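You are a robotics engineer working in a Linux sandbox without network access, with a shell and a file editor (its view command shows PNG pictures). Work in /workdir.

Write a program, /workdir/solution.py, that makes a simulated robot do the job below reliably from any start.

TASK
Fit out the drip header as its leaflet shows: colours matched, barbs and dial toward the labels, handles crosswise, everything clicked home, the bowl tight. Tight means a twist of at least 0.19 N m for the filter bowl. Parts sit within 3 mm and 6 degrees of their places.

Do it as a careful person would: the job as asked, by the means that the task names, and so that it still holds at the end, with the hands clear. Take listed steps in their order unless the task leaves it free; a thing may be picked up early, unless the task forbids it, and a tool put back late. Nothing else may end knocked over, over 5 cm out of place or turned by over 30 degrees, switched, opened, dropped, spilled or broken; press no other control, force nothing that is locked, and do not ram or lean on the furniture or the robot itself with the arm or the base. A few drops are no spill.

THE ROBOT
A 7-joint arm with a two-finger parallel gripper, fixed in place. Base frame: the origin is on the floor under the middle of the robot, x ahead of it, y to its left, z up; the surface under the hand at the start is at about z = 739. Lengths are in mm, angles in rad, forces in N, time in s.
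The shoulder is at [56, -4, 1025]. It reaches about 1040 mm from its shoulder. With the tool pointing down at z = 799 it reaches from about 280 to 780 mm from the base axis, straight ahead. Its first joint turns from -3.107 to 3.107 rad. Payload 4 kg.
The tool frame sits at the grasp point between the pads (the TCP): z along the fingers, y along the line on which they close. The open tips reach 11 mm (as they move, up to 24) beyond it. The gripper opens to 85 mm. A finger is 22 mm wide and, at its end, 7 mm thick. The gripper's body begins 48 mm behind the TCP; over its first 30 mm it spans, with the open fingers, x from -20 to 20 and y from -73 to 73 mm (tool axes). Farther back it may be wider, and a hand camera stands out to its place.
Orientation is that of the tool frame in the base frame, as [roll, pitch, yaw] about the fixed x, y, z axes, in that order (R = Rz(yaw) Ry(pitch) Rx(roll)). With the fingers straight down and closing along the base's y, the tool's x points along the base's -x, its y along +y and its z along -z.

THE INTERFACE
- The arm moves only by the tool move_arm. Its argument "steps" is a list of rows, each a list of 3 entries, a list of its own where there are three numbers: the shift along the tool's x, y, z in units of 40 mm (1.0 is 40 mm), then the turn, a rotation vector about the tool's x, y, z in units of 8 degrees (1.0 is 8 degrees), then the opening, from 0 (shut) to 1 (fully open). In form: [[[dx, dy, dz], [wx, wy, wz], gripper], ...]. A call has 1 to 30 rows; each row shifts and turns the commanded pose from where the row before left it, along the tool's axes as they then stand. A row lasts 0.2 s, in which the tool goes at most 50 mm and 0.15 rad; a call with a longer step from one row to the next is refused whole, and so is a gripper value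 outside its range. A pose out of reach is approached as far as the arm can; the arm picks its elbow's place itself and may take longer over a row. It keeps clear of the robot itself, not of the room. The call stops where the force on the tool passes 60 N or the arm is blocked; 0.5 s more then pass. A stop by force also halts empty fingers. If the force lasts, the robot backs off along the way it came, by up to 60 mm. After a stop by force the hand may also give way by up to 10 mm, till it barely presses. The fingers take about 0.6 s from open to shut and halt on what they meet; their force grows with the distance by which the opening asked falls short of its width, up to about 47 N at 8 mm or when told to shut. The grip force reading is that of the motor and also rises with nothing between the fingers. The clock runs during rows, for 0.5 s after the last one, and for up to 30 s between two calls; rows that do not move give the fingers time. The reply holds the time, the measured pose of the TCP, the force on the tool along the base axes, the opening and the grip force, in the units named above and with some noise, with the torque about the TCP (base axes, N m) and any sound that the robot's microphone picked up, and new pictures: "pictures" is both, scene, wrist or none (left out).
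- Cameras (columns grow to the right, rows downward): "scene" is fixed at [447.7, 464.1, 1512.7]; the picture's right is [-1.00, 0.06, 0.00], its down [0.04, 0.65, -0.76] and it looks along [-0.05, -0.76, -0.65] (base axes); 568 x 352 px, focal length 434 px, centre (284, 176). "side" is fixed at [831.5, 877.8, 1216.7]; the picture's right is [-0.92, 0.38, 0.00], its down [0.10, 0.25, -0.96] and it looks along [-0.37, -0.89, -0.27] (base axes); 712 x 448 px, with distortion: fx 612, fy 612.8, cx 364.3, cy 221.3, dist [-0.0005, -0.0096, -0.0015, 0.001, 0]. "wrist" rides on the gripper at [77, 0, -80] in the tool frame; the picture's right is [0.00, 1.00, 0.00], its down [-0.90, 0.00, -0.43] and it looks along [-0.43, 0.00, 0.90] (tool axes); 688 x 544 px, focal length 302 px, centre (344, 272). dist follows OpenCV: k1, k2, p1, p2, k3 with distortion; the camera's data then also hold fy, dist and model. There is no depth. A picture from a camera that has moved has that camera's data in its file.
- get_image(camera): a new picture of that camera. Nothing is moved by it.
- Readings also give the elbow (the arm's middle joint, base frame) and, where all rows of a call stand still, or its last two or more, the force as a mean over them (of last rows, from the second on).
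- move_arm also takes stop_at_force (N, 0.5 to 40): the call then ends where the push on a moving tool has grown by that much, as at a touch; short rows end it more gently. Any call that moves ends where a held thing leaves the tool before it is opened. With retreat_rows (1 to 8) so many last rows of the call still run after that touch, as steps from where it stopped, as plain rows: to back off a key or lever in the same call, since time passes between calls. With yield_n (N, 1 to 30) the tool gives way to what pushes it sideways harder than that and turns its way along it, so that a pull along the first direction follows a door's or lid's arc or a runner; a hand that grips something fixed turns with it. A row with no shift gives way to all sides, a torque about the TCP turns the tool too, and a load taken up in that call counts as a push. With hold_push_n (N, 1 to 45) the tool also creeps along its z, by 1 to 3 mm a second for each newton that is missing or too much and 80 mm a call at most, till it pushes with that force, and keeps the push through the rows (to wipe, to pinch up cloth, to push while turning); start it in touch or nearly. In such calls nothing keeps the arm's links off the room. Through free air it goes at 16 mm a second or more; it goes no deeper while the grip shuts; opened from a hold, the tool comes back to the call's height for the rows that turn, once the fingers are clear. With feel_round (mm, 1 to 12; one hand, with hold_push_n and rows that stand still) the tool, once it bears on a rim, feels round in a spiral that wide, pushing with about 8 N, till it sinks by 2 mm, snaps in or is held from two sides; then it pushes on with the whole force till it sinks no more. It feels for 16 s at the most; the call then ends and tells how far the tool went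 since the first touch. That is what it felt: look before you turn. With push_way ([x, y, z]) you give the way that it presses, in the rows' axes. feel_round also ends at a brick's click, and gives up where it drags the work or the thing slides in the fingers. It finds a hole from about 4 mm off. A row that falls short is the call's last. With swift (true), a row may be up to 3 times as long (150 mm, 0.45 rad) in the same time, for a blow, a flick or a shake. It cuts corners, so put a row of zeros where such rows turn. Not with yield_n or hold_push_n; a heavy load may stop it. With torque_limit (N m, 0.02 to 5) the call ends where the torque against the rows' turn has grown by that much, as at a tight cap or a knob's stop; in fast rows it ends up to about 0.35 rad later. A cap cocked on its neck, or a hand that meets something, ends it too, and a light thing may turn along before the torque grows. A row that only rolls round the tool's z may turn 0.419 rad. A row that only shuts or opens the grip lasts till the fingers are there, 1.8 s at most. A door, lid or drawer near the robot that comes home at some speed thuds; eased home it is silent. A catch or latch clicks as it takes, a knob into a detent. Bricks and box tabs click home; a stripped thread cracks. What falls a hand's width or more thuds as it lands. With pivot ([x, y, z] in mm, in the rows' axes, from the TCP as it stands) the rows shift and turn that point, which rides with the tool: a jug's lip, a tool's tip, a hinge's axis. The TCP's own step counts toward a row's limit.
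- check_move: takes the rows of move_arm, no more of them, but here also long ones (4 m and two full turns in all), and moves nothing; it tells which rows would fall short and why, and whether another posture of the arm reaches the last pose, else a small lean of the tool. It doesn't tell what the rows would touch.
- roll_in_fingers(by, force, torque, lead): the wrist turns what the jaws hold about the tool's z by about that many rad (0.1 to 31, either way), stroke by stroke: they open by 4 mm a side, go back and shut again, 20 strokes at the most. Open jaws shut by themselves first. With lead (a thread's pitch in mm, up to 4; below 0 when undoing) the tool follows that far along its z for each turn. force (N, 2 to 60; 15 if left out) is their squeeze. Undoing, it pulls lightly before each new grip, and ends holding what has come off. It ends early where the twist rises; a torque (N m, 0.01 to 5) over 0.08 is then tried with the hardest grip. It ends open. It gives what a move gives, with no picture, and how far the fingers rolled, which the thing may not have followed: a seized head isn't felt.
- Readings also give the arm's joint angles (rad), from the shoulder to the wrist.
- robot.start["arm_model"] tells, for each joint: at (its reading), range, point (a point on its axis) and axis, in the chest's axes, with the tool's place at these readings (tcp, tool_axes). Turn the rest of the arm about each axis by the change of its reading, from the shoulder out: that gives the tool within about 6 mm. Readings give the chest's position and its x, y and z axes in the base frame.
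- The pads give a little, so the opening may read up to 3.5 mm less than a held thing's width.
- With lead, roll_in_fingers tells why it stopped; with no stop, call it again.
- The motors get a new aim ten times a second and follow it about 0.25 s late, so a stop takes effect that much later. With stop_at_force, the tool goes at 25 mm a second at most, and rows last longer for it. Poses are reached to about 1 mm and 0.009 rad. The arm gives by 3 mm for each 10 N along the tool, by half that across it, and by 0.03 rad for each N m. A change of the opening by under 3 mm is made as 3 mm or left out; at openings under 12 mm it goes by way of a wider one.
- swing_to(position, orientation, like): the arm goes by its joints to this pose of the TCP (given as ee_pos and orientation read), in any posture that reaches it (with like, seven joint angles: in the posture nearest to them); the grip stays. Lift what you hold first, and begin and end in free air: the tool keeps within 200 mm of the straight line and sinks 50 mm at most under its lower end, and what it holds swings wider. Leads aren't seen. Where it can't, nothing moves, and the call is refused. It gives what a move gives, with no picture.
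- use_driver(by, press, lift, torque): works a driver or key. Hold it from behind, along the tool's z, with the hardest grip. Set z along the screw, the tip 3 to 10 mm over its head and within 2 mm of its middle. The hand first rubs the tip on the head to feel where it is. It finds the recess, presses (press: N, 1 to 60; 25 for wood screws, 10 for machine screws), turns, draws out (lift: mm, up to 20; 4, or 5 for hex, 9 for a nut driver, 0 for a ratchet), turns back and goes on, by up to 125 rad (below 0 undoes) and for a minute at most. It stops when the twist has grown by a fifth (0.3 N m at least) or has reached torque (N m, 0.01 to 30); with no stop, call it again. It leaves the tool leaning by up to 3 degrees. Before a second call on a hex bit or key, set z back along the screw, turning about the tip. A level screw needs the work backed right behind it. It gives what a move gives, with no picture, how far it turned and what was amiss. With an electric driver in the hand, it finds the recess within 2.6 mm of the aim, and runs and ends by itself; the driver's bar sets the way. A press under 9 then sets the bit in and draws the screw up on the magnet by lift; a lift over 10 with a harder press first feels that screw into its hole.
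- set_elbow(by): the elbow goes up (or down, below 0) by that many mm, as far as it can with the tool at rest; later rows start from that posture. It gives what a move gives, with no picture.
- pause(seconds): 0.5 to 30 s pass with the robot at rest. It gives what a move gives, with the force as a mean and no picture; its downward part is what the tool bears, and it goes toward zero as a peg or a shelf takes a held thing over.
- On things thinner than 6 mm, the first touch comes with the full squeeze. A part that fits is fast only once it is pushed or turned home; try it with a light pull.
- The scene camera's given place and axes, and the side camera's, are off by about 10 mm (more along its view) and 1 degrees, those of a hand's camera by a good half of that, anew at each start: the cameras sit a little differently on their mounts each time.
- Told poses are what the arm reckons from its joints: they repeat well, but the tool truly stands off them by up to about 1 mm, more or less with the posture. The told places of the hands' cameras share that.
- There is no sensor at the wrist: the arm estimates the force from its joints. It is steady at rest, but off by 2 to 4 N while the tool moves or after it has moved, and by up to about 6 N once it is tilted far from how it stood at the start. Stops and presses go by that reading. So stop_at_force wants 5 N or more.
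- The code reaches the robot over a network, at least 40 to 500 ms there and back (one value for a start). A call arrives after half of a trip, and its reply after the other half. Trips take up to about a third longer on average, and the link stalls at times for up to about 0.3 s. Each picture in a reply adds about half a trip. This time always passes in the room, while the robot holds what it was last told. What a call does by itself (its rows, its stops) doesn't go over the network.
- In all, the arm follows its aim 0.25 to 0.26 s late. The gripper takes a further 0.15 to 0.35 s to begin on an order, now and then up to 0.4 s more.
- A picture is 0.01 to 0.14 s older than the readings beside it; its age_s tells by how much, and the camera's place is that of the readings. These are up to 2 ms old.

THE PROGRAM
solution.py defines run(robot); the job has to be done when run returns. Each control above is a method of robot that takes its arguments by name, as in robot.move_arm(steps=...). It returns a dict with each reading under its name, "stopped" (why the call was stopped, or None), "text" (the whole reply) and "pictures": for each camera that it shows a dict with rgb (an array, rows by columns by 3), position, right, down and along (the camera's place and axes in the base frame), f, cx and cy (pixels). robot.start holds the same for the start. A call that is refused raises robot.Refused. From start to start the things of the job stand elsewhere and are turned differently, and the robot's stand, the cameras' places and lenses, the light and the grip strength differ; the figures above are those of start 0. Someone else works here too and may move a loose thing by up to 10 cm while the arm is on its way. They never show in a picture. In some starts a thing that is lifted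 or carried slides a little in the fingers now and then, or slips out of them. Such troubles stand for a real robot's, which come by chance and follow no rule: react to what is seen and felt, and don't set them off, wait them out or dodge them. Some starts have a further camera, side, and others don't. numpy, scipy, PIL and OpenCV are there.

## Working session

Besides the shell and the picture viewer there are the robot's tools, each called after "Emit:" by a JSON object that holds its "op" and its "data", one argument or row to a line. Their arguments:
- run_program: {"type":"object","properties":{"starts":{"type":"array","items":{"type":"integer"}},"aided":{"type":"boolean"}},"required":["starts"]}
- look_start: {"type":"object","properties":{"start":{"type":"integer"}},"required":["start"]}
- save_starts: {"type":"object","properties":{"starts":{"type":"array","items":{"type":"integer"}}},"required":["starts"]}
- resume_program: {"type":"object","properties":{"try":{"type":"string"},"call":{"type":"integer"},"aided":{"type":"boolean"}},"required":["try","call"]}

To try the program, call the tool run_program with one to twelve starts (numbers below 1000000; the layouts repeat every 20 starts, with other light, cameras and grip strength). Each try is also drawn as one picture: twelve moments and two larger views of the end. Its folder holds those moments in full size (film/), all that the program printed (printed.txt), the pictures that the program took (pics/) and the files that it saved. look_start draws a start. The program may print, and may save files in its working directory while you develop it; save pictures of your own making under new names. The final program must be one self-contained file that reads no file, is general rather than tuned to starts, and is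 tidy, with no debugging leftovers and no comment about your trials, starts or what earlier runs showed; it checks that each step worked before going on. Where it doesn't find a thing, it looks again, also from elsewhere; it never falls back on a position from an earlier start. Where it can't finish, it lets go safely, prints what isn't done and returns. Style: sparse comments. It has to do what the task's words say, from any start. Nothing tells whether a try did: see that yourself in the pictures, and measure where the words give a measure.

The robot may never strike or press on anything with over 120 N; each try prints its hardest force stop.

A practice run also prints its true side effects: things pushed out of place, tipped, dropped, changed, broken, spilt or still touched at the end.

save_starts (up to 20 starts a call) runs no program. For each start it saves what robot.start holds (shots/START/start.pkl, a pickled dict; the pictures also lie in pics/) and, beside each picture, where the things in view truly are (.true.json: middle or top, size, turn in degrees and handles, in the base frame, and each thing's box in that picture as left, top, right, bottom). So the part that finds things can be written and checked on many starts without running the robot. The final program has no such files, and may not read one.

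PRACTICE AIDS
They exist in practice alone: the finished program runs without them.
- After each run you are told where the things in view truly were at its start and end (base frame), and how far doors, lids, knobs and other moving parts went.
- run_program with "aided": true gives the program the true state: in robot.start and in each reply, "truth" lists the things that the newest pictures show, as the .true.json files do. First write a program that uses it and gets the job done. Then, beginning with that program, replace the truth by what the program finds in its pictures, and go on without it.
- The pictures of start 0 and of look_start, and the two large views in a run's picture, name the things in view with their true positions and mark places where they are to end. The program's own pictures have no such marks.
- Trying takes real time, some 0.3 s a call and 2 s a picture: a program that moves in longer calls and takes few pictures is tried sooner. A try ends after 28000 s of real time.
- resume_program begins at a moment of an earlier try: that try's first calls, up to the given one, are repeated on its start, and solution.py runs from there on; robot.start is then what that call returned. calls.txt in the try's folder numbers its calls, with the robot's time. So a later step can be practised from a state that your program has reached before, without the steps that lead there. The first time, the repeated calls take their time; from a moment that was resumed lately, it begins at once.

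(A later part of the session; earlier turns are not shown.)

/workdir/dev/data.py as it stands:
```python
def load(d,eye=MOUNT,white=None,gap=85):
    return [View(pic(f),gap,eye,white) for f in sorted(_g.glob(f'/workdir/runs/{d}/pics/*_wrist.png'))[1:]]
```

```bash
cd /workdir; cat src/50_grasp.py src/55_pilot.py src/60_survey.py src/65_plan.py
```

```text
# The tool's pose in the part's frame, the width between the pads, and how far it is from being a firm hold.
Grasp = collections.namedtuple('Grasp', 'tool width cost')
PLAYS = (18, 12, 8)


def backed(T, by):
    return T @ pose(t=(0, 0, -by))


def holds_on(line, closing, way_in, middle):
    """The grasps on a grip line from one direction."""
    points, R, tip = np.linspace(line.start, line.end, 65), frame(way_in, closing)[:3, :3], fingertip(line.width)
    length = np.linalg.norm(points[-1] - points[0])
    slant = abs((points[-1] - points[0]) @ way_in) / length
    anchors = points[np.linspace(0, 64, min(int(length / 4) + 1, 11) if slant > 0.3 else 3).astype(int)]
    depths = np.array((0,) if slant > 0.99 else (-2, 2, 6, 11))
    spots = (anchors[:, None] - way_in * (tip - depths)[:, None]).reshape(-1, 3)
    local = (points - spots[:, None]) @ R
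    touch = (np.abs(local[..., 0]) < 11.2) & (local[..., 2] < tip + 0.1) & (local[..., 2] > tip - 37)
    count = np.maximum(touch.sum(1), 1)
    aside, lever = (local[..., 0] * touch).sum(1) / count, np.linalg.norm(touch @ points / count[:, None] - middle, axis=1)
    contact = count * length / 65
    costs = line.cost + 12 / contact + (aside / 8) ** 2 + (lever / 60) ** 2
    return [Grasp(pose(R, spots[k]), line.width, costs[k]) for k in np.flatnonzero(contact > 7)]


def grasps(part):
    """The ways to take hold of a part as it lies."""
    up, found = part.pose[2, :3], []
    upright = abs(up[2]) > 0.95
    for line in part.grips:
        ways = line.ways or ([level(k * np.pi / 12) for k in range(12)] if upright else [unit(np.cross(EZ, up))])
        for closing in [sign * way for way in ways for sign in (-1, 1) if abs(way @ up) < 0.45]:
            for lean in np.arange(-180, 180, 15 if upright else 7.5) * DEG:
                way_in = np.cross(closing, EZ) * np.sin(lean) - EZ * np.cos(lean)
                if way_in @ up < -0.4:
                    found += holds_on(line, closing, way_in, part.middle)
    return found


def lowest(poses, balls):
    return (poses[..., 2, :3] @ balls[:, :3].T + poses[..., 2, 3:] - balls[:, 3]).min(-1)


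def over_table(poses, width):
    return np.minimum(lowest(poses, hand_balls(width)), lowest(poses, hand_balls(width + 12))) - TABLE


def hand_room(T, width, solids, least=1.0):
    """The cost of the hand's nearness to things as it shuts or opens here, and the opening that suits."""
    best = (np.inf, None)
    shut = min(clearance(T, hand_balls(width), solids, 10), 3 * over_table(T, width))
    for play in PLAYS if shut > least else ():
        balls = hand_balls(width + play)
        room = min(shut, clearance(T, balls, solids, 10), clearance(backed(T, 15), balls, solids, 10))
        if room > least:
            best = min(best, (4 / room - 0.4 + 4 / play - 0.2, min(width + play, 85)), key=lambda option: option[0])
        if room >= shut:
            break
    return best


def slips_on(grasp, part):
    """Whether the open fingers get to this grasp without touching the part."""
    return all(clearance(backed(grasp.tool, by), hand_balls(grasp.width + play), part.body, 3) > least
               for by, play, least in ((0, 8, 2), (0, 0, -0.7), (12, 8, 2), (25, 8, 2)))


class Pilot:
    """Takes the hand from place to place past what the scene holds, and takes its pictures."""

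    def __init__(self, robot):
        self.robot, self.arm = robot, Arm(robot)
        self.model = self.arm.model
        self.column = rod(60, TABLE - 50, self.model.shoulder[2] + 60, 'print', 12).at(pose(t=self.model.shoulder * [1, 1, 0]))
        self.eye, self.scene, self.watching = MOUNT, None, False
        self.held, self.hold = None, None  # the part in the fingers, and its pose in the tool's frame

    def picture(self, *without):
        """A new view, from which the scene takes what has changed; these things are left to the caller."""
        if self.held:
            self.held.put(self.arm.tool @ self.hold)
        view = View(self.robot.get_image(camera='wrist')['pictures']['wrist'], self.arm.gap, self.eye, self.scene)
        if self.watching:
            self.scene.update(view, self.held, *without)
        return view

    def obstacles(self, *without):
        return [self.column] + (self.scene.solids(*without) + self.scene.bounds if self.scene else [])

    def load(self):
        """Balls round the hand and what it holds."""
        balls = hand_balls(round(self.arm.gap))
        if self.held:
            balls = np.vstack([balls, np.column_stack([apply(self.hold, self.held.balls[:, :3]), self.held.balls[:, 3]])])
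        return balls

    def legs(self, a, b):
        """Postures from one to another, close enough for the robot to swing straight from each to the next."""
        path = np.array([self.model.forward(q)[:3, 3] for q in np.linspace(a, b, 7)])
        stray = np.linalg.norm(path - np.linspace(path[0], path[-1], 7), axis=1).max()
        if stray < 150 and path[:, 2].min() > path[[0, -1], 2].min() - 35:
            return [b]
        return self.legs(a, (a + b) / 2) + self.legs((a + b) / 2, b)

    def route(self, joints):
        """How far to rise first, and the postures to swing through to end over this one, clear of everything."""
        balls, solids, goal = self.load(), self.obstacles(self.held), self.model.forward(joints)

        def clear(q):
            T = self.model.forward(q)
            return (apply(T, balls[:, :3])[:, 2] - balls[:, 3]).min() > TABLE + 55 and clearance(T, balls, solids) > room

        def passable(a, b):
            count = int(np.abs((b - a) * [9, 9, 8, 7, 4, 5, 2]).sum() * 3) + 3
            return all(clear(a + (b - a) * (k * 0.618 % 1)) for k in range(1, count))

        lifts = (0, 30, 60, 100, 150, 210, 290)
        for room in (14, 5):
            starts, ends = ({lift: q for lift in lifts
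                             if (q := self.model.track(low, shifted(T, lift * EZ))) is not None and clear(q)}
                            for low, T in ((self.arm.joints, self.arm.tool), (joints, goal)))
            for up, down, tuck in sorted(itertools.product(starts, ends, (0, 0.2, 0.45)),
                                         key=lambda way: way[0] + way[1] + 700 * way[2]):
                way = [starts[up], ends[down]]
                if tuck:
                    way.insert(1, np.mean(way, 0) - tuck * np.array([0, 1, 0, -0.3, 0, -0.7, 0]))
                if all(passable(a, b) for a, b in zip(way, way[1:])):
                    return up, [q for a, b in zip(way, way[1:]) for q in self.legs(a, b)]
        raise Trouble('there is no free way there')

    def glide(self, joints):
        """Goes to a posture by the joints: in rows where they end in that posture, else with swings."""
        start = q = self.arm.joints
        path = np.array([self.model.forward(q)[:3, 3] for q in np.linspace(start, joints, 7)])
        change = np.abs(joints - start)
        count = int(max(np.linalg.norm(np.diff(path, axis=0), axis=1).max() / 6, np.linalg.norm(change) / 0.13)) + 1
        poses = [self.model.forward(q) for q in np.linspace(start, joints, count + 1)[1:]]
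        if all((q := self.model.track(q, T)) is not None for T in poses) and np.abs(q - joints).max() < 0.2:
            return self.arm.follow(poses)
        try:
            return self.arm.swing(joints)
        except Trouble:
            if change.max() < 0.5:
                raise
            return self.glide((start + joints) / 2) and self.glide(joints)

    def travel(self, joints):
        goal, (up, way) = self.model.forward(joints), self.route(joints)
        if not ((not up or self.arm.rise(up, 35)) and all(self.glide(q) for q in way)
                and (np.linalg.norm(goal[:3, 3] - self.arm.tool[:3, 3]) < 5 or self.arm.line(goal, 30))):
            raise Trouble(f'the arm stopped on its way: {self.arm.stopped}')

    def go_look(self, spot, target, roll=None):
        """Aims the camera at the target from as near this spot as is easy, with the last joint near the roll if given."""
        inward = unit((self.model.shoulder + 520 * unit((spot - self.model.shoulder) * [1, 1, 0]) - spot) * [1, 1, 0])
        poses, costs = [], []
        for pull, lift, yaw in itertools.product(range(0, 320, 40), (0, 60, 140), np.arange(12) * np.pi / 6):
            origin = spot + pull * inward + lift * EZ
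            poses.append(frame(target - origin, level(yaw), origin) @ turn(-13 * DEG, EX) @ inv(self.eye))
            costs.append(pull / 60 + lift / 50)
        q, strain = self.model.postures(np.array(poses))
        cost = strain + np.array(costs)[:, None] + 0.15 * np.abs(q - self.arm.joints).max(-1)
        if roll is not None:
            cost += (q[..., 6] - roll) ** 2
        solids, balls = self.obstacles(self.held), self.load()
        for k in np.argsort(cost.min(1))[:np.isfinite(cost.min(1)).sum()]:
            joints = self.model.track(q[k, cost[k].argmin()], poses[k])
            if joints is not None and clearance(poses[k], balls, solids) > 20:
                return self.travel(joints)
        raise Trouble('there is no place to look from')

    def look(self, spot, target, roll=None):
        self.go_look(spot, target, roll)
        return self.picture()


CLOSE_LOOKS = [((40, -90, 260), (120, -30, 15), 1.4), ((160, -140, 260), (160, -40, 15), 0.0),
               ((290, -90, 260), (210, -30, 15), -1.4)]
WIDE_LOOKS = [(530, -160), (530, 150), (170, 130), (-190, 150), (-190, -160), (170, -190)]


def first_sight(pilot):
    """A rough pose of the header and its labels' colours, from the start's pictures or else by looking round."""
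    pictures = pilot.robot.start['pictures']
    for name in sorted(pictures, key=lambda name: name != 'wrist'):
        if spotted := spot_header(View(pictures[name], pilot.arm.gap, MOUNT)):
            return spotted
    foot = pilot.model.shoulder * [1, 1, 0]
    for far, bearing in itertools.product((500, 620), (0, 0.45, -0.45, 0.9)):
        view = pilot.look(foot + 400 * level(bearing) + (TABLE + 420) * EZ, foot + far * level(bearing) + TABLE * EZ, 0.0)
        if spotted := spot_header(view):
            return spotted
    raise Trouble('the header is not to be seen')


def wide_looks(pilot, lean=(0, 0, 0)):
    header = pilot.scene.header
    return [pilot.look(apply(header, np.add((x, y, 390), lean)), apply(header, (x, y, 0)), 0.0) for x, y in WIDE_LOOKS]


def survey(pilot):
    """Finds the header, the camera's true place, the leaflet and the things on the table."""
    header, colours = first_sight(pilot)
    pilot.scene, views = Scene(header, colours), []
    for attempt in range(3):
        lean = np.array([20, -30, 25]) * attempt
        views += [pilot.look(apply(header, spot + lean), apply(header, target), roll) for spot, target, roll in CLOSE_LOOKS]
        views += wide_looks(pilot, lean)
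        fitted = calibrate(views, colours)
        if fitted and fitted[2] > 0.65:
            break
    else:
        raise Trouble('the camera could not be lined up with the header')
    header, pilot.eye, _ = fitted
    pilot.scene = scene = Scene(header, colours)
    scene.white = np.median([view.white for view in views], 0)
    for view in views:
        view.set_eye(pilot.eye)
        view.balance(scene)
    if (leaflet := find_leaflet(views, header)) is not None:
        scene.leaflet = LEAFLET.at(leaflet)
    for thing in scene.things:
        score, T = scene.search(thing, views)
        thing.put(T if score > thing.least else None)
    pilot.watching = True


HOVER = 75.0
Place = collections.namedtuple('Place', 'cost goal opening')
# A final plan ends in the part's seat; the others only bring it into a better position.
Plan = collections.namedtuple('Plan', 'cost part grasp place final')


def tilt_of(poses):
    return np.arccos(np.clip(-poses[..., 2, 2], -1, 1))


def ways_out(T, lift):
    """A pose of the tool, the one straight above it, and the one behind it."""
    return T, pose(t=lift * EZ) @ T, backed(T, HOVER)


def strain_at(model, poses, lift):
    return np.max([model.postures(T)[1] for T in ways_out(poses, lift)], 0).min(1)


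def glancing(picks):
    """The cost of the camera's looking flatly at what the fingers reach for."""
    return 4 * (1 + picks[..., 2, :3] @ unit(HOVER * EZ - MOUNT[:3, 3])) ** 2


class Goals:
    """Poses of one tilt for a part, each with a cost; the hand should lean less than the slant there."""

    def __init__(self, pilot, part, options, slant=60 * DEG, final=False):
        self.pilot, self.part, self.slant, self.final = pilot, part, slant, final
        self.poses, self.costs = np.array([T for T, _ in options]), np.array([cost for _, cost in options])
        self.solids, self.rooms = pilot.obstacles(part), {}
        self.lift = pilot.scene.lift(part, self.poses[0])

    def lean_cost(self, grasp):
        T = self.poses[0] @ grasp.tool
        fits = tilt_of(T) < self.slant + 30 * DEG and over_table(T, grasp.width) > 1.2
        return (tilt_of(T) / self.slant) ** 2 if fits else np.inf

    def place(self, grasp, budget=np.inf):
        """The cheapest place within the budget that this grasp can put the part in, or None."""
        tools, best = self.poses @ grasp.tool, None
        costs = self.lean_cost(grasp) + self.costs + strain_at(self.pilot.model, tools, self.lift)
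        for k in np.argsort(costs)[:24]:
            if costs[k] + 0.1 >= budget:
                break
            key = (grasp.width, *tools[k, :3, :3].round(2).flat, *tools[k, :3, 3].round())
            tight, opening = self.rooms[key] = self.rooms.get(key) or hand_room(tools[k], grasp.width, self.solids)
            if costs[k] + tight < budget and self.pilot.model.easiest(*ways_out(tools[k], self.lift)) is not None:
                budget = costs[k] + tight
                best = Place(budget, self.poses[k], opening)
        return best

    def plan(self, budget=30.0):
        """The cheapest plan within the budget that takes the part from where it is to one of the goals, or None."""
        part, model, best = self.part, self.pilot.model, None
        options = [(grasp, lean) for grasp in grasps(part) if (lean := self.lean_cost(grasp)) + grasp.cost < budget]
        if not options:
            return None
        picks = part.pose @ np.array([grasp.tool for grasp, _ in options])
        costs = [grasp.cost for grasp, _ in options] + 0.5 * (tilt_of(picks) / (50 * DEG)) ** 4 + glancing(picks)
        costs += strain_at(model, picks, HOVER)
        bounds = costs + [lean for _, lean in options] + self.costs.min()
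        for k in np.argsort(bounds):
            grasp = options[k][0]
            if bounds[k] + 0.15 >= budget or len(self.rooms) > 2500:
                break
            tight = hand_room(picks[k], grasp.width, self.solids)[0]
            if bounds[k] + tight + 0.15 < budget and slips_on(grasp, part):
                place = self.place(grasp, budget - costs[k] - tight)
                if place and model.easiest(*ways_out(picks[k], HOVER)) is not None:
                    budget = costs[k] + tight + place.cost
                    best = Plan(budget, part, grasp, place, self.final)
        return best


def free_spots(pilot, part, near):
    """A few spots on the table with room round them and in easy reach, with their costs."""
    scene = pilot.scene
    spots = apply(scene.header, [(x, y, 0) for x in range(-440, 760, 30) for y in range(-270, 420, 30)])
    spots = spots[scene.on_table(spots, 70)]
    low, high = (np.min([solid.distance(spots + height * EZ) for solid in pilot.obstacles(part)], 0) for height in (10, 190))
    costs = (np.linalg.norm(spots - near, axis=1) + np.linalg.norm(spots - scene.seat(part)[:3, 3], axis=1)) / 500
    costs += np.maximum(75 - low, 0) / 20 + np.maximum(130 - high, 0) / 30 + np.where(low > part.radius + 8, 0, 100)
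    costs += strain_at(pilot.model, np.array([frame(-EZ, np.cross(EZ, spot), spot + 40 * EZ) for spot in spots]), HOVER)
    chosen = []
    for k in np.argsort(costs):
        if all(np.linalg.norm(spots[k] - spot) > 80 for spot, _ in chosen):
            chosen.append((spots[k], costs[k] - costs.min()))
        if len(chosen) == 5:
            break
    return chosen


def table_goals(pilot, part, T, spots):
    """Goals on the table in which the part is tilted as at this pose."""
    return Goals(pilot, part, [(part.on_spot(turn(k * np.pi / 6) @ T, spot), cost) for spot, cost in spots for k in range(12)])


def plan_for(pilot, part):
    """The best next move for a part: into its seat, upright, or to where there is more room."""
    seat, spots = pilot.scene.seat(part), free_spots(pilot, part, part.last)
    count, up = part.turns or 24, part.pose[2, 2]
    ways = [(0.0, Goals(pilot, part, [(seat @ turn(2 * np.pi * k / count), 0) for k in range(count)], part.slant, True))]
    if up < 0.95 and part.stands:
        ways.append((2.5, table_goals(pilot, part, np.eye(4), spots)))
    elif up < 0.95:
        ways.append((2.5, Goals(pilot, part, [(seat @ turn(k * np.pi / 12), abs(k) / 30) for k in range(-12, 12)], 45 * DEG)))
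    aside = part.resting(part.rests[1], 0, EZ) if up < -0.7 else part.pose
    ways.append(((3.0 if up > 0.95 else 6.0) + 8 * part.moves, table_goals(pilot, part, aside, spots)))
    best, budget = None, 40.0
    for extra, goals in ways:
        if extra < budget and (plan := goals.plan(budget - extra)):
            best, budget = plan._replace(cost=plan.cost + extra), plan.cost + extra
    return best


def plan_room_for(pilot, part, budget):
    """A move of a loose neighbour after which the part has a plan within the budget, or None."""
    for other in sorted(pilot.scene.near(part.last, 130, part), key=lambda other: np.linalg.norm(other.last - part.last)):
        with other.taken_away():
            freed = plan_for(pilot, part)
        if freed and freed.cost < budget:
            spots = free_spots(pilot, other, other.last)
            spots = [(spot, cost) for spot, cost in spots if np.linalg.norm(spot - part.last) > 130] or spots
            if plan := table_goals(pilot, other, other.pose, spots).plan():
                return plan
    return None
```

```bash
cd /workdir; cat src/70_job.py
```

```text
class Hand:
    """Picks parts up, carries them and puts them in place, watching and feeling each step."""

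    def __init__(self, pilot):
        self.pilot, self.arm, self.model, self.scene = pilot, pilot.arm, pilot.model, pilot.scene
        self.grasp = self.gripped = self.reference = None

    def go_near(self, T, lift, end):
        """Travels to a pose near T, in a posture from which T and the ways out of it can be reached."""
        joints = self.model.easiest(*ways_out(T, lift))
        if joints is None or (joints := self.model.track(joints, end)) is None:
            raise Trouble('it is out of reach')
        self.pilot.travel(joints)

    def move(self, T, stride=25.0, **options):
        if not self.arm.line(T, stride, **options):
            raise Trouble(f'the arm stopped: {self.arm.stopped}')

    def follow(self, part, T, view, afresh):
        """Finds the part in a near view; the tool pose T as it has moved with the part, or None if that is far."""
        before = part.pose
        if afresh:
            self.scene.review(part, view)
        elif (found := self.scene.polish(part, before, [view], 1.0))[0] > part.least - 0.25:
            part.put(found[1])
        else:
            raise Trouble(f'the {part} is not between the fingers')
        if part.pose is None or part.apart(before, part.pose) > 12:
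            return None
        twist = rotvec(part.pose[:3, :3] @ before[:3, :3].T)
        if np.linalg.norm(twist) > 0.25:
            return None
        return pose(t=apply(part.pose, part.middle)) @ turn(twist[2]) @ pose(t=-apply(before, part.middle)) @ T

    def pick(self, part, grasp):
        """Lifts the part; False if it does not lie as was thought."""
        T = part.pose @ grasp.tool
        self.arm.opening = (hand_room(T, grasp.width, self.pilot.obstacles(part))[1] or 85) / 85
        self.go_near(T, HOVER, backed(T, HOVER))
        if (T := self.follow(part, T, self.pilot.picture(part), True)) is None:
            return False
        T = shifted(T, max(1.2 - over_table(T, grasp.width), 0) * EZ)
        opening = hand_room(T, grasp.width, self.pilot.obstacles(part), 0.3)[1]
        if opening is None:
            return False
        self.arm.opening = opening / 85
        self.move(backed(T, 40))
        self.move(T, 6, stop_at_force=10)
        self.arm.settle(T)
        if (T := self.follow(part, T, self.pilot.picture(part), False)) is None:
            raise Trouble(f'the {part} has moved')
        self.arm.settle(shifted(T, (self.arm.tool[2, 3] - T[2, 3]) * EZ), 1.0)
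        self.arm.set_gap(0)
        if not -5 < self.arm.gap - grasp.width < 2.5:
            self.arm.set_gap(opening)
            raise Trouble(f'the fingers missed the {part}')
        self.grasp, self.gripped = grasp, inv(self.arm.tool) @ part.pose
        self.gripped[1, 3] -= apply(self.gripped, part.middle)[1]
        self.pilot.held, self.pilot.hold = part, self.gripped
        self.reference = self.seen_hold(self.pilot.picture(), self.gripped)
        self.move(shifted(self.arm.tool, 20 * EZ), 8)
        self.move(shifted(self.arm.tool, (HOVER - 20) * EZ))
        return True

    def holding(self):
        return self.pilot.held is not None and self.arm.gap > self.grasp.width - 7

    def seen_hold(self, view, guess):
        """How well a view shows the held part, and the pose in the tool's frame that it shows it at."""
        part, R, T = self.pilot.held, view.tool[:3, :3], view.tool @ guess
        down = R @ (R[2] * [1, 0, 1])
        doubt = block_diag(R @ spread(1.5, 0.3, 1.5) @ R.T + 9 * np.outer(down, down),
                           R @ spread(0.01, 0.06, 0.01) @ R.T + 0.03 ** 2 * np.outer(T[:3, 2], T[:3, 2]))
        sights = [(view, self.scene.solids(part) + self.scene.labels + view.fingers)]
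        T = refine(sights, part.body, T, doubt, (9, 6, 4, 3))[0]
        return self.scene.judge(part, T, sights)[0], inv(view.tool) @ T

    def check_hold(self):
        """Notes how the part has slid in the fingers since they shut."""
        if not self.holding():
            raise Trouble('the part has slipped out')
        view, (was, reference) = self.pilot.picture(), self.reference
        score, seen = self.seen_hold(view, self.gripped)
        if score < was - 0.15:
            down, pads = view.tool[2, :3] * [-1, 0, -1], pose(t=(0, 0, fingertip(self.grasp.width) - 8))
            for drop, pivot in itertools.product((0, 6, 12), (0, -0.2, 0.2, -0.4, 0.4)):
                other = self.seen_hold(view, pose(t=drop * down) @ pads @ turn(pivot, EY) @ inv(pads) @ self.gripped)
                score, seen = other if other[0] > score + 0.05 else (score, seen)
        slid = self.pilot.held.apart(seen, reference) > 1.5 and score > was - 0.3
        self.pilot.hold = seen @ inv(reference) @ self.gripped if slid else self.gripped

    def carry(self, goal):
        """Brings the held part over its goal."""
        part = self.pilot.held
        T, lift = goal @ inv(self.pilot.hold), self.scene.lift(part, goal)
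        self.go_near(T, lift, shifted(T, lift * EZ))
        self.check_hold()
        T = goal @ inv(self.pilot.hold)
        if clearance(T, hand_balls(self.grasp.width), self.pilot.obstacles(part)) < -2 or over_table(T, self.grasp.width) < -3:
            raise Trouble(f'the {part} has slid too far in the fingers')
        self.move(shifted(T, lift * EZ))

    def foot(self):
        return (self.arm.tool @ self.pilot.hold)[2, 3] - TABLE

    def lower(self, goal, slow_from, force):
        """Takes the held part down to just under this pose, till it bears on something."""
        T = goal @ inv(self.pilot.hold)
        start = self.arm.tool[2, 3] - T[2, 3]
        heights = [*np.arange(start, slow_from, -5.0)[1:], *np.arange(min(start, slow_from), -4, -2.0)]
        self.arm.follow([shifted(T, height * EZ) for height in heights], stop_at_force=force)
        if not self.holding():
            raise Trouble('the part has slipped out')

    def push(self, force, rows=6, **options):
        self.arm.rest(rows, hold_push_n=force, push_way=(-self.arm.tool[2, :3]).tolist(), **options)

    def set_down(self, goal):
        self.move(shifted(goal, 25 * EZ) @ inv(self.pilot.hold))
        for force in (7, 12):
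            self.lower(goal, 8, force)
            if self.foot() < goal[2, 3] - TABLE + 3:
                break

    def enter(self, goal):
        """Sets the held part into its seat, feeling for the hole where it meets the rim."""
        part = self.pilot.held
        for width in (3, 6):
            above = shifted(goal, (part.over - part.seat + 10) * EZ) @ inv(self.pilot.hold)
            self.move(above)
            self.arm.settle(above)
            self.lower(goal, part.rim - part.seat + 4, part.drag + 8)
            if not self.is_in():
                self.push(part.drag + part.feel, 2, feel_round=width)
            if self.is_in():
                return
            self.move(shifted(self.arm.tool, (part.over + 15 - self.foot()) * EZ), 10)
            self.check_hold()
        raise Trouble(f'the {part} does not go in')

    def is_in(self):
        part = self.pilot.held
        if not self.holding():
            raise Trouble('the part has slipped out')
        if not isinstance(part, Bowl) or self.foot() > part.rim + 4:
            return self.foot() < part.rim - 5
        start = self.arm.tool
        self.arm.line(shifted(start, 9 * EZ), 1.5, stop_at_force=9)
        caught = self.arm.tool[2, 3] < start[2, 3] + 4
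        self.arm.line(shifted(start, 0.5 * EZ), 2, stop_at_force=12)
        return caught

    def push_home(self, part, forces):
        for force in forces:
            if part.clicks and self.arm.clicked:
                break
            for _ in range(4):
                before = self.arm.tool[2, 3]
                self.push(force)
                if before - self.arm.tool[2, 3] < 3.5 or self.arm.clicked:
                    break

    def let_go(self, T, opening):
        """Opens the fingers on a part that then rests at this pose."""
        self.arm.set_gap(opening)
        self.pilot.held.put(T)
        self.pilot.held = None

    def back_off(self):
        self.move(backed(self.arm.tool, 25), 8)
        self.move(backed(self.arm.tool, HOVER - 25))

    def reach_down(self, part, height, gap):
        """Goes over a seated part; returns the tool pose with the fingertips at this height on its axis."""
        tip, solids = apply(part.pose, (0, 0, height)), self.pilot.obstacles(part)
        for lean in np.arange(0, 36, 3) * DEG:
            way_in = unit((tip - self.model.shoulder) * [1, 1, 0]) * np.sin(lean) - EZ * np.cos(lean)
            tools = np.array([backed(frame(way_in, level(k * np.pi / 6), tip), fingertip(gap)) for k in range(12)])
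            costs = strain_at(self.model, tools, 45) + [hand_room(T, gap, solids)[0] for T in tools]
            if costs.min() < 3:
                self.arm.opening = gap / 85
                self.go_near(tools[costs.argmin()], 45, backed(tools[costs.argmin()], 45))
                return tools[costs.argmin()]
        raise Trouble(f'the top of the {part} is out of reach')

    def press(self, part):
        """Presses a seated part down with the fingertips; returns how high its foot then stands."""
        T = self.reach_down(part, part.height, part.press_gap)
        self.arm.set_gap(part.press_gap)
        self.move(shifted(T, 16 * EZ))
        self.arm.settle(shifted(T, 16 * EZ))
        self.arm.line(shifted(T, -8 * EZ), 2, stop_at_force=7)
        self.push_home(part, (30, 45) if part.clicks or part.drag else (15,))
        self.push(6, 3)
        foot = apply(self.arm.tool, (0, 0, fingertip(part.press_gap) - 1.3))[2] - part.height - TABLE
        self.move(shifted(self.arm.tool, 50 * EZ))
        return foot

    def screw(self, bowl):
        """Turns the bowl down its thread; True once it is tight."""
        T = self.reach_down(bowl, bowl.height - 30, 72)
        self.move(T, 6, stop_at_force=10)
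        self.arm.settle(T)
        tight = False
        for _ in range(4):
            self.arm.call('roll_in_fingers', by=25.0, force=30, torque=TIGHT, lead=3)
            if tight := 'twist' in (self.arm.stopped or ''):
                break
        self.arm.set_gap(76)
        self.back_off()
        return tight


TIGHT = 0.45


class Job:
    """Works through the leaflet's steps."""

    def __init__(self, pilot):
        self.pilot, self.arm, self.scene, self.hand = pilot, pilot.arm, pilot.scene, Hand(pilot)

    def find(self, part):
        """Looks for a part whose place is not known: where it was last, then all over the table."""
        header, looks = self.scene.header, []
        if part.last is not None:
            looks += [(part.last * [1, 1, 0] + (TABLE + 330) * EZ, part.last * [1, 1, 0] + TABLE * EZ, roll) for roll in (0.0, 1.6)]
        for lean, roll in (((0, 0, 0), 0.0), ((60, 70, -60), 1.2), ((-60, -50, -60), -1.2)):
            wide = [(apply(header, np.add((x, y, 390), lean)), apply(header, (x, y, 0)), roll) for x, y in WIDE_LOOKS]
            looks += sorted(wide, key=lambda look: np.linalg.norm(look[1] - self.arm.tool[:3, 3]))
        for look in looks:
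            if part.pose is None:
                with contextlib.suppress(Trouble):
                    self.pilot.look(*look)
        if part.pose is None:
            raise Trouble(f'the {part} is nowhere to be seen')

    def inspect(self, part, views, home):
        """Measures where a part that was put into its seat has come to stand."""
        score, T = self.scene.measure(part, views)
        for roll in (1.2, -1.2):
            if score < part.least - 0.1:
                top = apply(part.pose, (0, 0, part.height))
                self.pilot.go_look(top + self.scene.header[:3, :3] @ (50 * roll, -110, 130), top, roll)
                score, T = self.scene.measure(part, [self.pilot.picture(part)])
        if score < part.least - 0.1:
            part.put(None)
            raise Trouble(f'the {part} is not in its seat')
        part.put(T)
        part.home = home
        part.fitted = home and self.scene.true_to_seat(part) and T[2, 3] - TABLE < part.seat + (4 if part.clicks else 1.8)

    def finish(self, part):
        """Drives home a part that stands in its seat."""
        self.arm.clicked = False
        if isinstance(part, Bowl):
            tight = self.hand.screw(part)
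            self.inspect(part, [self.pilot.picture(part)], tight)
            part.fitted = tight and part.pose[2, 3] - TABLE < part.seat + 4
        else:
            foot = self.hand.press(part)
            down = foot < part.seat + (0.5 if part.clicks else 2)
            self.inspect(part, [self.pilot.picture(part)], self.arm.clicked or down or part.home)
            part.fitted = part.home and self.scene.true_to_seat(part) and foot < part.seat + 2.5

    def advance(self, part):
        """Makes one move toward fitting a part."""
        self.find(part)
        if self.scene.true_to_seat(part):
            return self.finish(part)
        plan = plan_for(self.pilot, part)
        if not plan or plan.cost > 14:
            plan = plan_room_for(self.pilot, part, plan.cost - 5 if plan else 25) or plan
        if not plan:
            raise Trouble(f'there is no way to take hold of the {part}')
        part, goal, hand = plan.part, plan.place.goal, self.hand
        if not hand.pick(part, plan.grasp):
            return None
        hand.carry(goal)
        if not self.scene.in_seat(part, goal):
            hand.set_down(goal)
            hand.let_go(goal, plan.place.opening)
            part.moves += 1
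            return hand.back_off()
        self.arm.clicked = False
        hand.enter(goal)
        if plan.final:
            hand.push_home(part, part.pushes)
        home = self.arm.clicked if part.clicks else hand.foot() < part.seat + 2
        hand.let_go(pose(goal[:3, :3], (self.arm.tool @ self.pilot.hold)[:3, 3]), plan.place.opening)
        views = [self.pilot.picture(part)]
        hand.back_off()
        return self.inspect(part, views + [self.pilot.picture(part)], home)

    def recover(self):
        """Frees the hand after a step has failed; what it still holds goes down on the table."""
        pilot, part = self.pilot, self.pilot.held
        if part and self.hand.holding():
            with contextlib.suppress(Trouble):
                return self.put_aside(part)
        if part:
            part.put(self.arm.tool @ pilot.hold)
            part.put(None)
            self.arm.set_gap(self.hand.grasp.width + 12)
            pilot.held = None
        if lowest(self.arm.tool, pilot.load()) < TABLE + 180:
            self.arm.line(backed(self.arm.tool, 50), 10, stop_at_force=25)
        if part:
            self.arm.call('pause', seconds=3)
        return None

    def put_aside(self, part):
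        hand = self.hand
        if hand.foot() < part.over + 15:
            hand.move(shifted(self.arm.tool, (part.over + 15 - hand.foot()) * EZ), 10)
        hand.check_hold()
        grasp, spots = hand.grasp._replace(tool=inv(self.pilot.hold)), free_spots(self.pilot, part, self.arm.tool[:3, 3])
        for rest in part.rests:
            if place := table_goals(self.pilot, part, part.resting(rest, 0, EZ), spots).place(grasp):
                hand.carry(place.goal)
                hand.set_down(place.goal)
                hand.let_go(place.goal, place.opening)
                return hand.back_off()
        raise Trouble(f'there is no place for the {part}')

    def fit(self, parts):
        """Fits the parts of one step, in any order; one that gives trouble waits for the others."""
        waiting, tries = list(parts), collections.Counter()
        while waiting:
            part = waiting[0]
            tries[part] += 1
            try:
                self.advance(part)
            except Trouble as trouble:
                print(f'{part}: {trouble}')
                self.recover()
                waiting = waiting[1:] + [part]
            waiting = [part for part in waiting if not part.fitted and tries[part] < 14]
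        return all(part.fitted for part in parts)

    def do(self):
        for thing in self.scene.things:
            with contextlib.suppress(Trouble):
                self.find(thing)
        for _, parts in itertools.groupby(self.scene.parts, type):
            if not self.fit(list(parts)):
                break


def run(robot):
    pilot = Pilot(robot)
    try:
        survey(pilot)
        Job(pilot).do()
    except Trouble as trouble:
        print(trouble)
    with contextlib.suppress(Trouble):
        pilot.arm.set_gap(85 if pilot.held else pilot.arm.gap)
        pilot.arm.rise(60)
    undone = [str(part) for part in pilot.scene.parts if not part.fitted] if pilot.scene else ['any part']
    print('Not fitted: ' + ', '.join(undone) if undone else 'The drip header is fitted out.')
```

```bash
cd /workdir; cat dev/sim.py; cat dev/L.py dev/build.py dev/ds.py
```

```text
# offline stand-in: sim.py [-v] [-t] starts...   (-t: troubles)
exec(open('/workdir/dev/L.py').read())
import traceback
RGB={'wood':(120,75,45),'black':(48,52,58),'grey':(75,85,97),'white':(215,222,235),'pale':(205,212,225),'red':(170,35,35),'green':(30,130,60),'yellow':(190,155,25),'blue':(35,75,170),'orange':(205,90,25),'print':(170,178,190)}
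LOOSE={'cartridge':59,'tap':60,'handle':112,'gauge':58.5,'spine':59.5,'disc pack':70,'bowl':67}
def load_scene(s,noise=0,rng=None):
    H,eye,white,L,th=pickle.load(open(f'/workdir/dev/scene_{s}.pkl','rb')); sc=Scene(H,list(COLOURS)); sc.leaflet=Solid(L,'print'); sc.white=np.array([140,140,128.])
    for t in sc.things:
        T=th[str(t)][0]
        if not isinstance(t,Spine): T=shifted(T,(TABLE-apply(T,t.corners)[:,2].min())*EZ)
        t.put(shifted(T,rng.normal(0,noise,3)*[1,1,0]) if noise else T)
    return sc,eye
class Sim:
    class Refused(Exception): pass
    def __init__(s,n,troubles=False,verbose=False):
        s.start=pickle.load(open(f'/workdir/shots/{n%20}/start.pkl','rb')); s.K=Kinematics(s.start); s.q=np.array(s.start['joint angles']); s.gap=85.; s.t=0
        s.W,s.eye=load_scene(n); s.held=None; s.rng=np.random.default_rng(n); s.tr=troubles; s.v=verbose; s.home=set(); s.notes=[]; s.pics=0; s.moved=set(); s.heard=''
    def note(s,*a):
        m=' '.join(map(str,a)); 
        if not s.notes or s.notes[-1].split('|')[0]!=m.split('|')[0]: s.notes.append(m); s.v and print('   !',m)
    def rep(s,st=None):
        T=s.K.forward(s.q); h,s.heard=s.heard,''
        return {'ee_pos':T[:3,3],'orientation':Rotation.from_matrix(T[:3,:3]).as_euler('xyz'),'joint angles':s.q.copy(),'finger_gap':s.gap,'wrist_force':[0,0,0],'ft_torque':[0,0,0],'stopped':st,'text':h,'time':s.t}
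    def get_image(s,camera):
        s.t+=.3; s.pics+=1; T=s.K.forward(s.q); C=T@s.eye; M=T@MOUNT; o=C[:3,3]; f=302; h,w=272,344
        u,v=np.meshgrid((np.arange(w)*2+.5-343.5)/f,(np.arange(h)*2+.5-271.5)/f); rays=np.stack([u,v,u*0+1],-1)@C[:3,:3].T
        depth=np.where(rays[...,2]<-.01,(TABLE-o[2])/np.minimum(rays[...,2],-.01),1e5); im=np.where(s.W.on_table(o+rays*depth[...,None],-12)[...,None],[140,140,128.],[190,190,190.])
        own=[(x,t) for t in s.W.things for x in t.solids]+[(x,None) for x in s.W.fixed+s.W.labels+[s.W.leaflet]+placed(finger_solids(round(s.gap)),T)]
        for so,t in own:
            c=(so.corners-o)@C[:3,:3]
            if c[:,2].max()<5: continue
            if c[:,2].min()<5: x0,x1,y0,y1=0,w,0,h
            else:
                p=(c[:,:2]/c[:,2:]*f+[344,272])/2; x0,y0=np.clip(p.min(0)-1,0,[w,h]).astype(int); x1,y1=np.clip(p.max(0)+2,0,[w,h]).astype(int)
            if x1<=x0 or y1<=y0: continue
            r=rays[y0:y1,x0:x1]; d=so.crossing(o,o+r.reshape(-1,3)).reshape(r.shape[:2]); m=(d<depth[y0:y1,x0:x1])&(d>0)
            if not m.any(): continue
            col=np.ones((m.sum(),1))*RGB[so.colour]
            if t is not None and t.shading:
                P=apply(inv(t.pose),o+r[m]*d[m,None])
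                if isinstance(t,Bowl): col[P[:,2]<28]*=.75
                if isinstance(t,Spine): col[(P[:,2]>10)&(P[:,2]<72)&(np.arctan2(P[:,1],P[:,0])%(np.pi/2)<.4)]*=.35
                if isinstance(t,Handle): col[(P[:,2]<.1)&(np.abs(P[:,:2]).max(1)<3.7)]*=.4
            depth[y0:y1,x0:x1][m]=d[m]; im[y0:y1,x0:x1][m]=col
        im=cv2.GaussianBlur(cv2.resize(im.astype(np.uint8),(688,544)),(0,0),.8); s.im=im
        return {'pictures':{'wrist':{'rgb':im,'position':M[:3,3],'right':M[:3,0],'down':M[:3,1],'along':M[:3,2],'f':f,'cx':344,'cy':272}}}
    def floor(s,p,P):
        off=apply(inv(s.W.header),P[:3,3])-[p.x,0,0]; d=np.hypot(*off[:2])
        if P[2,2]>.98 and d<10: return TABLE+((p.seat if p in s.home else LOOSE[p.name]) if d<1.3 or off[2]<p.rim-2 else p.rim)
        return TABLE+P[2,3]-apply(P,p.corners)[:,2].min()
    def fall(s,p):
        spot=p.last*[1,1,0]+TABLE*EZ
        for k in range(200):
            T=p.resting(p.rests[s.rng.integers(len(p.rests))] if not isinstance(p,(Gauge,Tap,Bowl,Spine)) else p.rests[1],s.rng.uniform(0,6.3),spot+s.rng.normal(0,40+k,3)*[1,1,0])
            if s.W.on_table(T[:3,3],30) and clearance(T,p.balls,s.W.solids(p))>8: break
        p.put(T)
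    def visit(s,q):
        T=s.K.forward(q); s.q=q
        if s.held: s.held.put(T@s.hold)
        for name,sol in [('fixed',s.W.fixed+[s.W.leaflet])]+[(str(t),t.solids) for t in s.W.things if t is not s.held]:
            c=clearance(T,hand_balls(round(s.gap)),sol,1)
            if c<(-.2 if s.gap>1 else -2): s.note('hand hits',name,'|',round(c,1),'t',round(s.t))
            if s.held and not(np.hypot(*(s.held.pose[:2,3]-s.W.seat(s.held)[:2,3]))<6 or isinstance(s.held,Spine) and 'rack' in name):
                c=clearance(s.held.pose,s.held.balls,sol,1)
                if c<-1: s.note(s.held,'hits',name,'|',round(c,1),'t',round(s.t))
        if lowest(T,hand_balls(round(s.gap)))<TABLE-.3: s.note('hand hits table |',round(lowest(T,hand_balls(round(s.gap)))-TABLE,1),round(s.t))
        if s.tr:
            for p in s.W.near(T[:3,3],170,s.held):
                if p not in s.moved and not isinstance(p,Spine):
                    s.moved.add(p)
                    if s.rng.random()<.12:
                        for k in range(50):
                            N=p.on_spot(turn(s.rng.uniform(0,6.3))@p.pose,p.last*[1,1,0]+TABLE*EZ+level(s.rng.uniform(0,6.3))*s.rng.uniform(40,100))
                            if s.W.on_table(N[:3,3],40) and clearance(N,p.balls,s.W.solids(p))>15: p.put(N); s.note('MOVED',p); break
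            if s.held and s.held.pose[2,3]>TABLE+100 and T[2,3]>TABLE+140:
                r=s.rng.random()
                if r<.002: p,s.held=s.held,None; s.gap=0; s.fall(p); s.note('DROPPED',p); return 'the held thing left the tool'
                if r<.006: s.hold=pose(t=-T[2,:3]*[1,0,1]*s.rng.uniform(2,5))@turn(s.rng.normal(0,.04),EY)@s.hold; s.note('SLID',s.held)
    def swing_to(s,position,orientation,like):
        a,b=s.q,np.array(like); d=np.abs(b-a).max(); s.t+=2+d/.45
        for q in np.linspace(a,b,int(d*8)+2)[1:]:
            if st:=s.visit(q): return s.rep(st)
        return s.rep()
    def pause(s,seconds): s.t+=seconds; return s.rep()
    def fingers(s,g,T):
        if s.held and g>s.gap+2:
            p,s.held=s.held,None; z=s.floor(p,p.pose)
            if s.W.in_seat(p,p.pose): p.put(frame(EZ,p.pose[:3,1],[*s.W.seat(p)[:2,3],p.pose[2,3] if isinstance(p,Cartridge) else z]))
            elif p.pose[2,3]-z>6: s.note('let fall',p,round(p.pose[2,3]-z)); s.fall(p)
            else: p.put(p.on_spot(frame(EZ,p.pose[:3,1]) if p.pose[2,2]>.95 else p.pose,p.last*[1,1,0]+TABLE*EZ))
        if not s.held and g<s.gap-2:
            for p in s.W.parts:
                for l in p.grips if p.pose is not None else ():
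                    P=apply(inv(T)@p.pose,np.linspace(l.start,l.end,20)); tip=fingertip(l.width); m=(np.abs(P[:,0])<12)&(P[:,2]<tip+1)&(P[:,2]>tip-38)&(np.abs(P[:,1])<s.gap/2-l.width/2+1)
                    if m.any() and g<l.width and (l.ways is None or abs((inv(T)@p.pose)[1,:3]@l.ways[0])>.95):
                        s.held,s.hold=p,inv(T)@p.pose; s.hold[1,3]-=P[m,1].mean(); s.gap=l.width-1.2; s.home.discard(p); return
        if not s.held: s.gap=g
    def bottom(s,T):
        "how far the tool may sink"
        if s.held: P=T@s.hold; return P[2,3]-s.floor(s.held,P),s.held
        for p in s.W.parts:
            tip=apply(T,(0,0,fingertip(s.gap)-1.3))
            if s.gap<21 and s.W.in_seat(p,p.pose) and np.hypot(*(tip-p.pose[:3,3])[:2])<4 and abs(tip[2]-p.pose[2,3]-p.height)<9: return tip[2]-p.pose[2,3]-p.height,p
        return 1e3,None
    def move_arm(s,steps,stop_at_force=None,hold_push_n=None,feel_round=None,**k):
        assert 1<=len(steps)<=30
        T=s.K.forward(s.q); s.t+=.8
        for d,w,g in steps:
            assert np.linalg.norm(d)*40<=50 and np.linalg.norm(w)*8*DEG<=.15 and 0<=g<=1,(d,w)
            N=T@pose(rot(np.array(w)*8*DEG),np.array(d)*40); s.t+=max(.2,np.linalg.norm(d)*40/25 if stop_at_force else 0); st=None
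            if hold_push_n:
                if feel_round and s.held:
                    off=(s.W.seat(s.held)[:3,3]-(N@s.hold)[:3,3])*[1,1,0]; s.t+=3
                    if np.linalg.norm(off)<feel_round+1: N=shifted(N,off)
                room,p=s.bottom(N)
                if p and hold_push_n>=28 and room<3 and s.W.in_seat(p,p.pose) and p not in s.home:
                    s.home.add(p); s.heard='heard: snap' if p.clicks else ''
                    if not s.held: p.put(shifted(p.pose,(p.seat+TABLE-p.pose[2,3])*EZ))
                N=shifted(N,-min(s.bottom(N)[0],40 if feel_round else 6)*EZ)
            room,p=s.bottom(N)
            if room<-.1 and N[2,3]<T[2,3]-.01:
                N=shifted(N,-room*EZ); st='force'
                if not stop_at_force: s.note('unguarded contact',p,round(room,1))
            if isinstance(s.held,Bowl) and s.W.in_seat(s.held,s.held.pose) and s.held.pose[2,3]<TABLE+67.5 and N[2,3]>T[2,3]+1: return s.rep('force')
            T=N; q=s.K.track(s.q,T)
            if q is None: s.note('row short |',round(s.t)); return s.rep('short')
            s.fingers(g*85,T)
            if st:=s.visit(q) or st: return s.rep(st)
        return s.rep()
    def roll_in_fingers(s,**k):
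        s.t+=80; b=s.W.parts[-1]; b.put(shifted(b.pose,(TABLE+59-b.pose[2,3])*EZ)); s.home.add(b); return s.rep('the twist at the wrist rose')
def one(n,tr,v):
    r=Sim(n,tr,v); P=Pilot(r); P.scene,P.eye=load_scene(n,1.0,r.rng); P.watching=True; t0=time.process_time(); costs=[]
    pick=Hand.pick; pf=globals()['plan_for']
    def plan2(pilot,part):
        t=time.process_time(); p=pf(pilot,part); dt=time.process_time()-t
        d=f'{part} ' + ('none' if not p else f'{"F" if p.final else "s"}{p.cost:.1f} {tilt_of(part.pose@p.grasp.tool)/DEG:.0f}/{tilt_of(p.place.goal@p.grasp.tool)/DEG:.0f}')
        v and print(f't{r.t:.0f}',d,f'cpu{dt:.1f}',flush=True)
        if not p or p.cost>(4 if p.final else 8): costs.append(d)
        return p
    globals()['plan_for']=plan2
    try: Job(P).do()
    except Exception: traceback.print_exc()
    globals()['plan_for']=pf
    bad=[str(p) for p in r.W.parts if not(r.W.true_to_seat(p) and (p in r.home or isinstance(p,Pack)))]
    print(f'== {n} t{r.t:.0f} cpu{time.process_time()-t0:.0f} pics{r.pics}','BAD '+str(bad) if bad else 'ok',costs,r.notes,flush=True)
    return r,P
if __name__=='__main__':
    for n in [int(a) for a in sys.argv[1:] if a.isdigit()]: r,P=one(n,'-t' in sys.argv,'-v' in sys.argv)
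import glob as _g, json, pickle, sys, time, os
exec(''.join(open(f).read() for f in sorted(_g.glob('/workdir/src/*.py'))))
np.set_printoptions(precision=2, suppress=True, linewidth=190)
def pic(p):
    d=json.load(open(p.replace('.png','.json'))); d['rgb']=cv2.imread(p)[...,::-1].copy(); return d
exec(open('/workdir/dev/masks.py').read())
import sys,glob
# build.py [harness.py] : concatenates src into solution.py
s=''.join(open(f).read() for f in sorted(glob.glob('/workdir/src/*.py')))
if len(sys.argv)>1: s+='\n\n'+open(sys.argv[1]).read()
open('/workdir/solution.py','w').write(s)
# dataset access: S = list of starts; get(s) -> (H, eye, views(survey), near views, truth)
exec(open('/workdir/dev/t_scene.py').read().split("if __name__")[0]); exec(open('/workdir/dev/data.py').read())
RUNS={s:'005' for s in (21,22,23,24,27,28,29,30)}
for d in sorted(_g.glob('/workdir/runs/*_start*')):
    if os.path.exists(d+'/survey.txt'): RUNS[int(d.split('start')[-1])]=os.path.basename(d)[:3]
S=[0,5,6,10,13,14]+sorted(RUNS)
def get(s):
    f=f'/workdir/dev/cal_{s}.pkl'
    if s<20:
        pics=pickle.load(open(f'/workdir/runs/004_start{s}/data.pkl','rb'))[1]
        vs=[View(p,gap,MOUNT) for tag,gap,p,T in pics if tag in('survey','calib')]
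        vs=[v for i,v in enumerate(vs) if i==0 or np.abs(v.tool-vs[i-1].tool).max()>5]; near=[]
    else:
        vs=load(f'{RUNS[s]}_start{s}'); vs,near=vs[:9],(vs[9:] if s!=21 else [])
    if not os.path.exists(f): pickle.dump(calibrate(vs,list(COLOURS)),open(f,'wb'))
    H,eye,_=pickle.load(open(f,'rb'))
    for v in vs+near: v.set_eye(eye)
    return H,eye,vs,near,truth(s)
def crop(im,v,p,half=110,size=170):
    c=v.project(p); r=half*v.f/((p-v.origin)@v.camera[:3,2]); k=size/(2*r)
    return cv2.warpAffine(im,np.array([[k,0,size/2-k*c[0]],[0,k,size/2-k*c[1]]]),(size,size),flags=cv2.INTER_CUBIC)
def bestview(vs,p):
    ok=[v for v in vs if v.inside(v.project(p),25) and not v.read(v.hand,v.project(p))]
    return min(ok,key=lambda v:np.linalg.norm(p-v.origin)/(unit(v.origin-p)[2])) if ok else None
```

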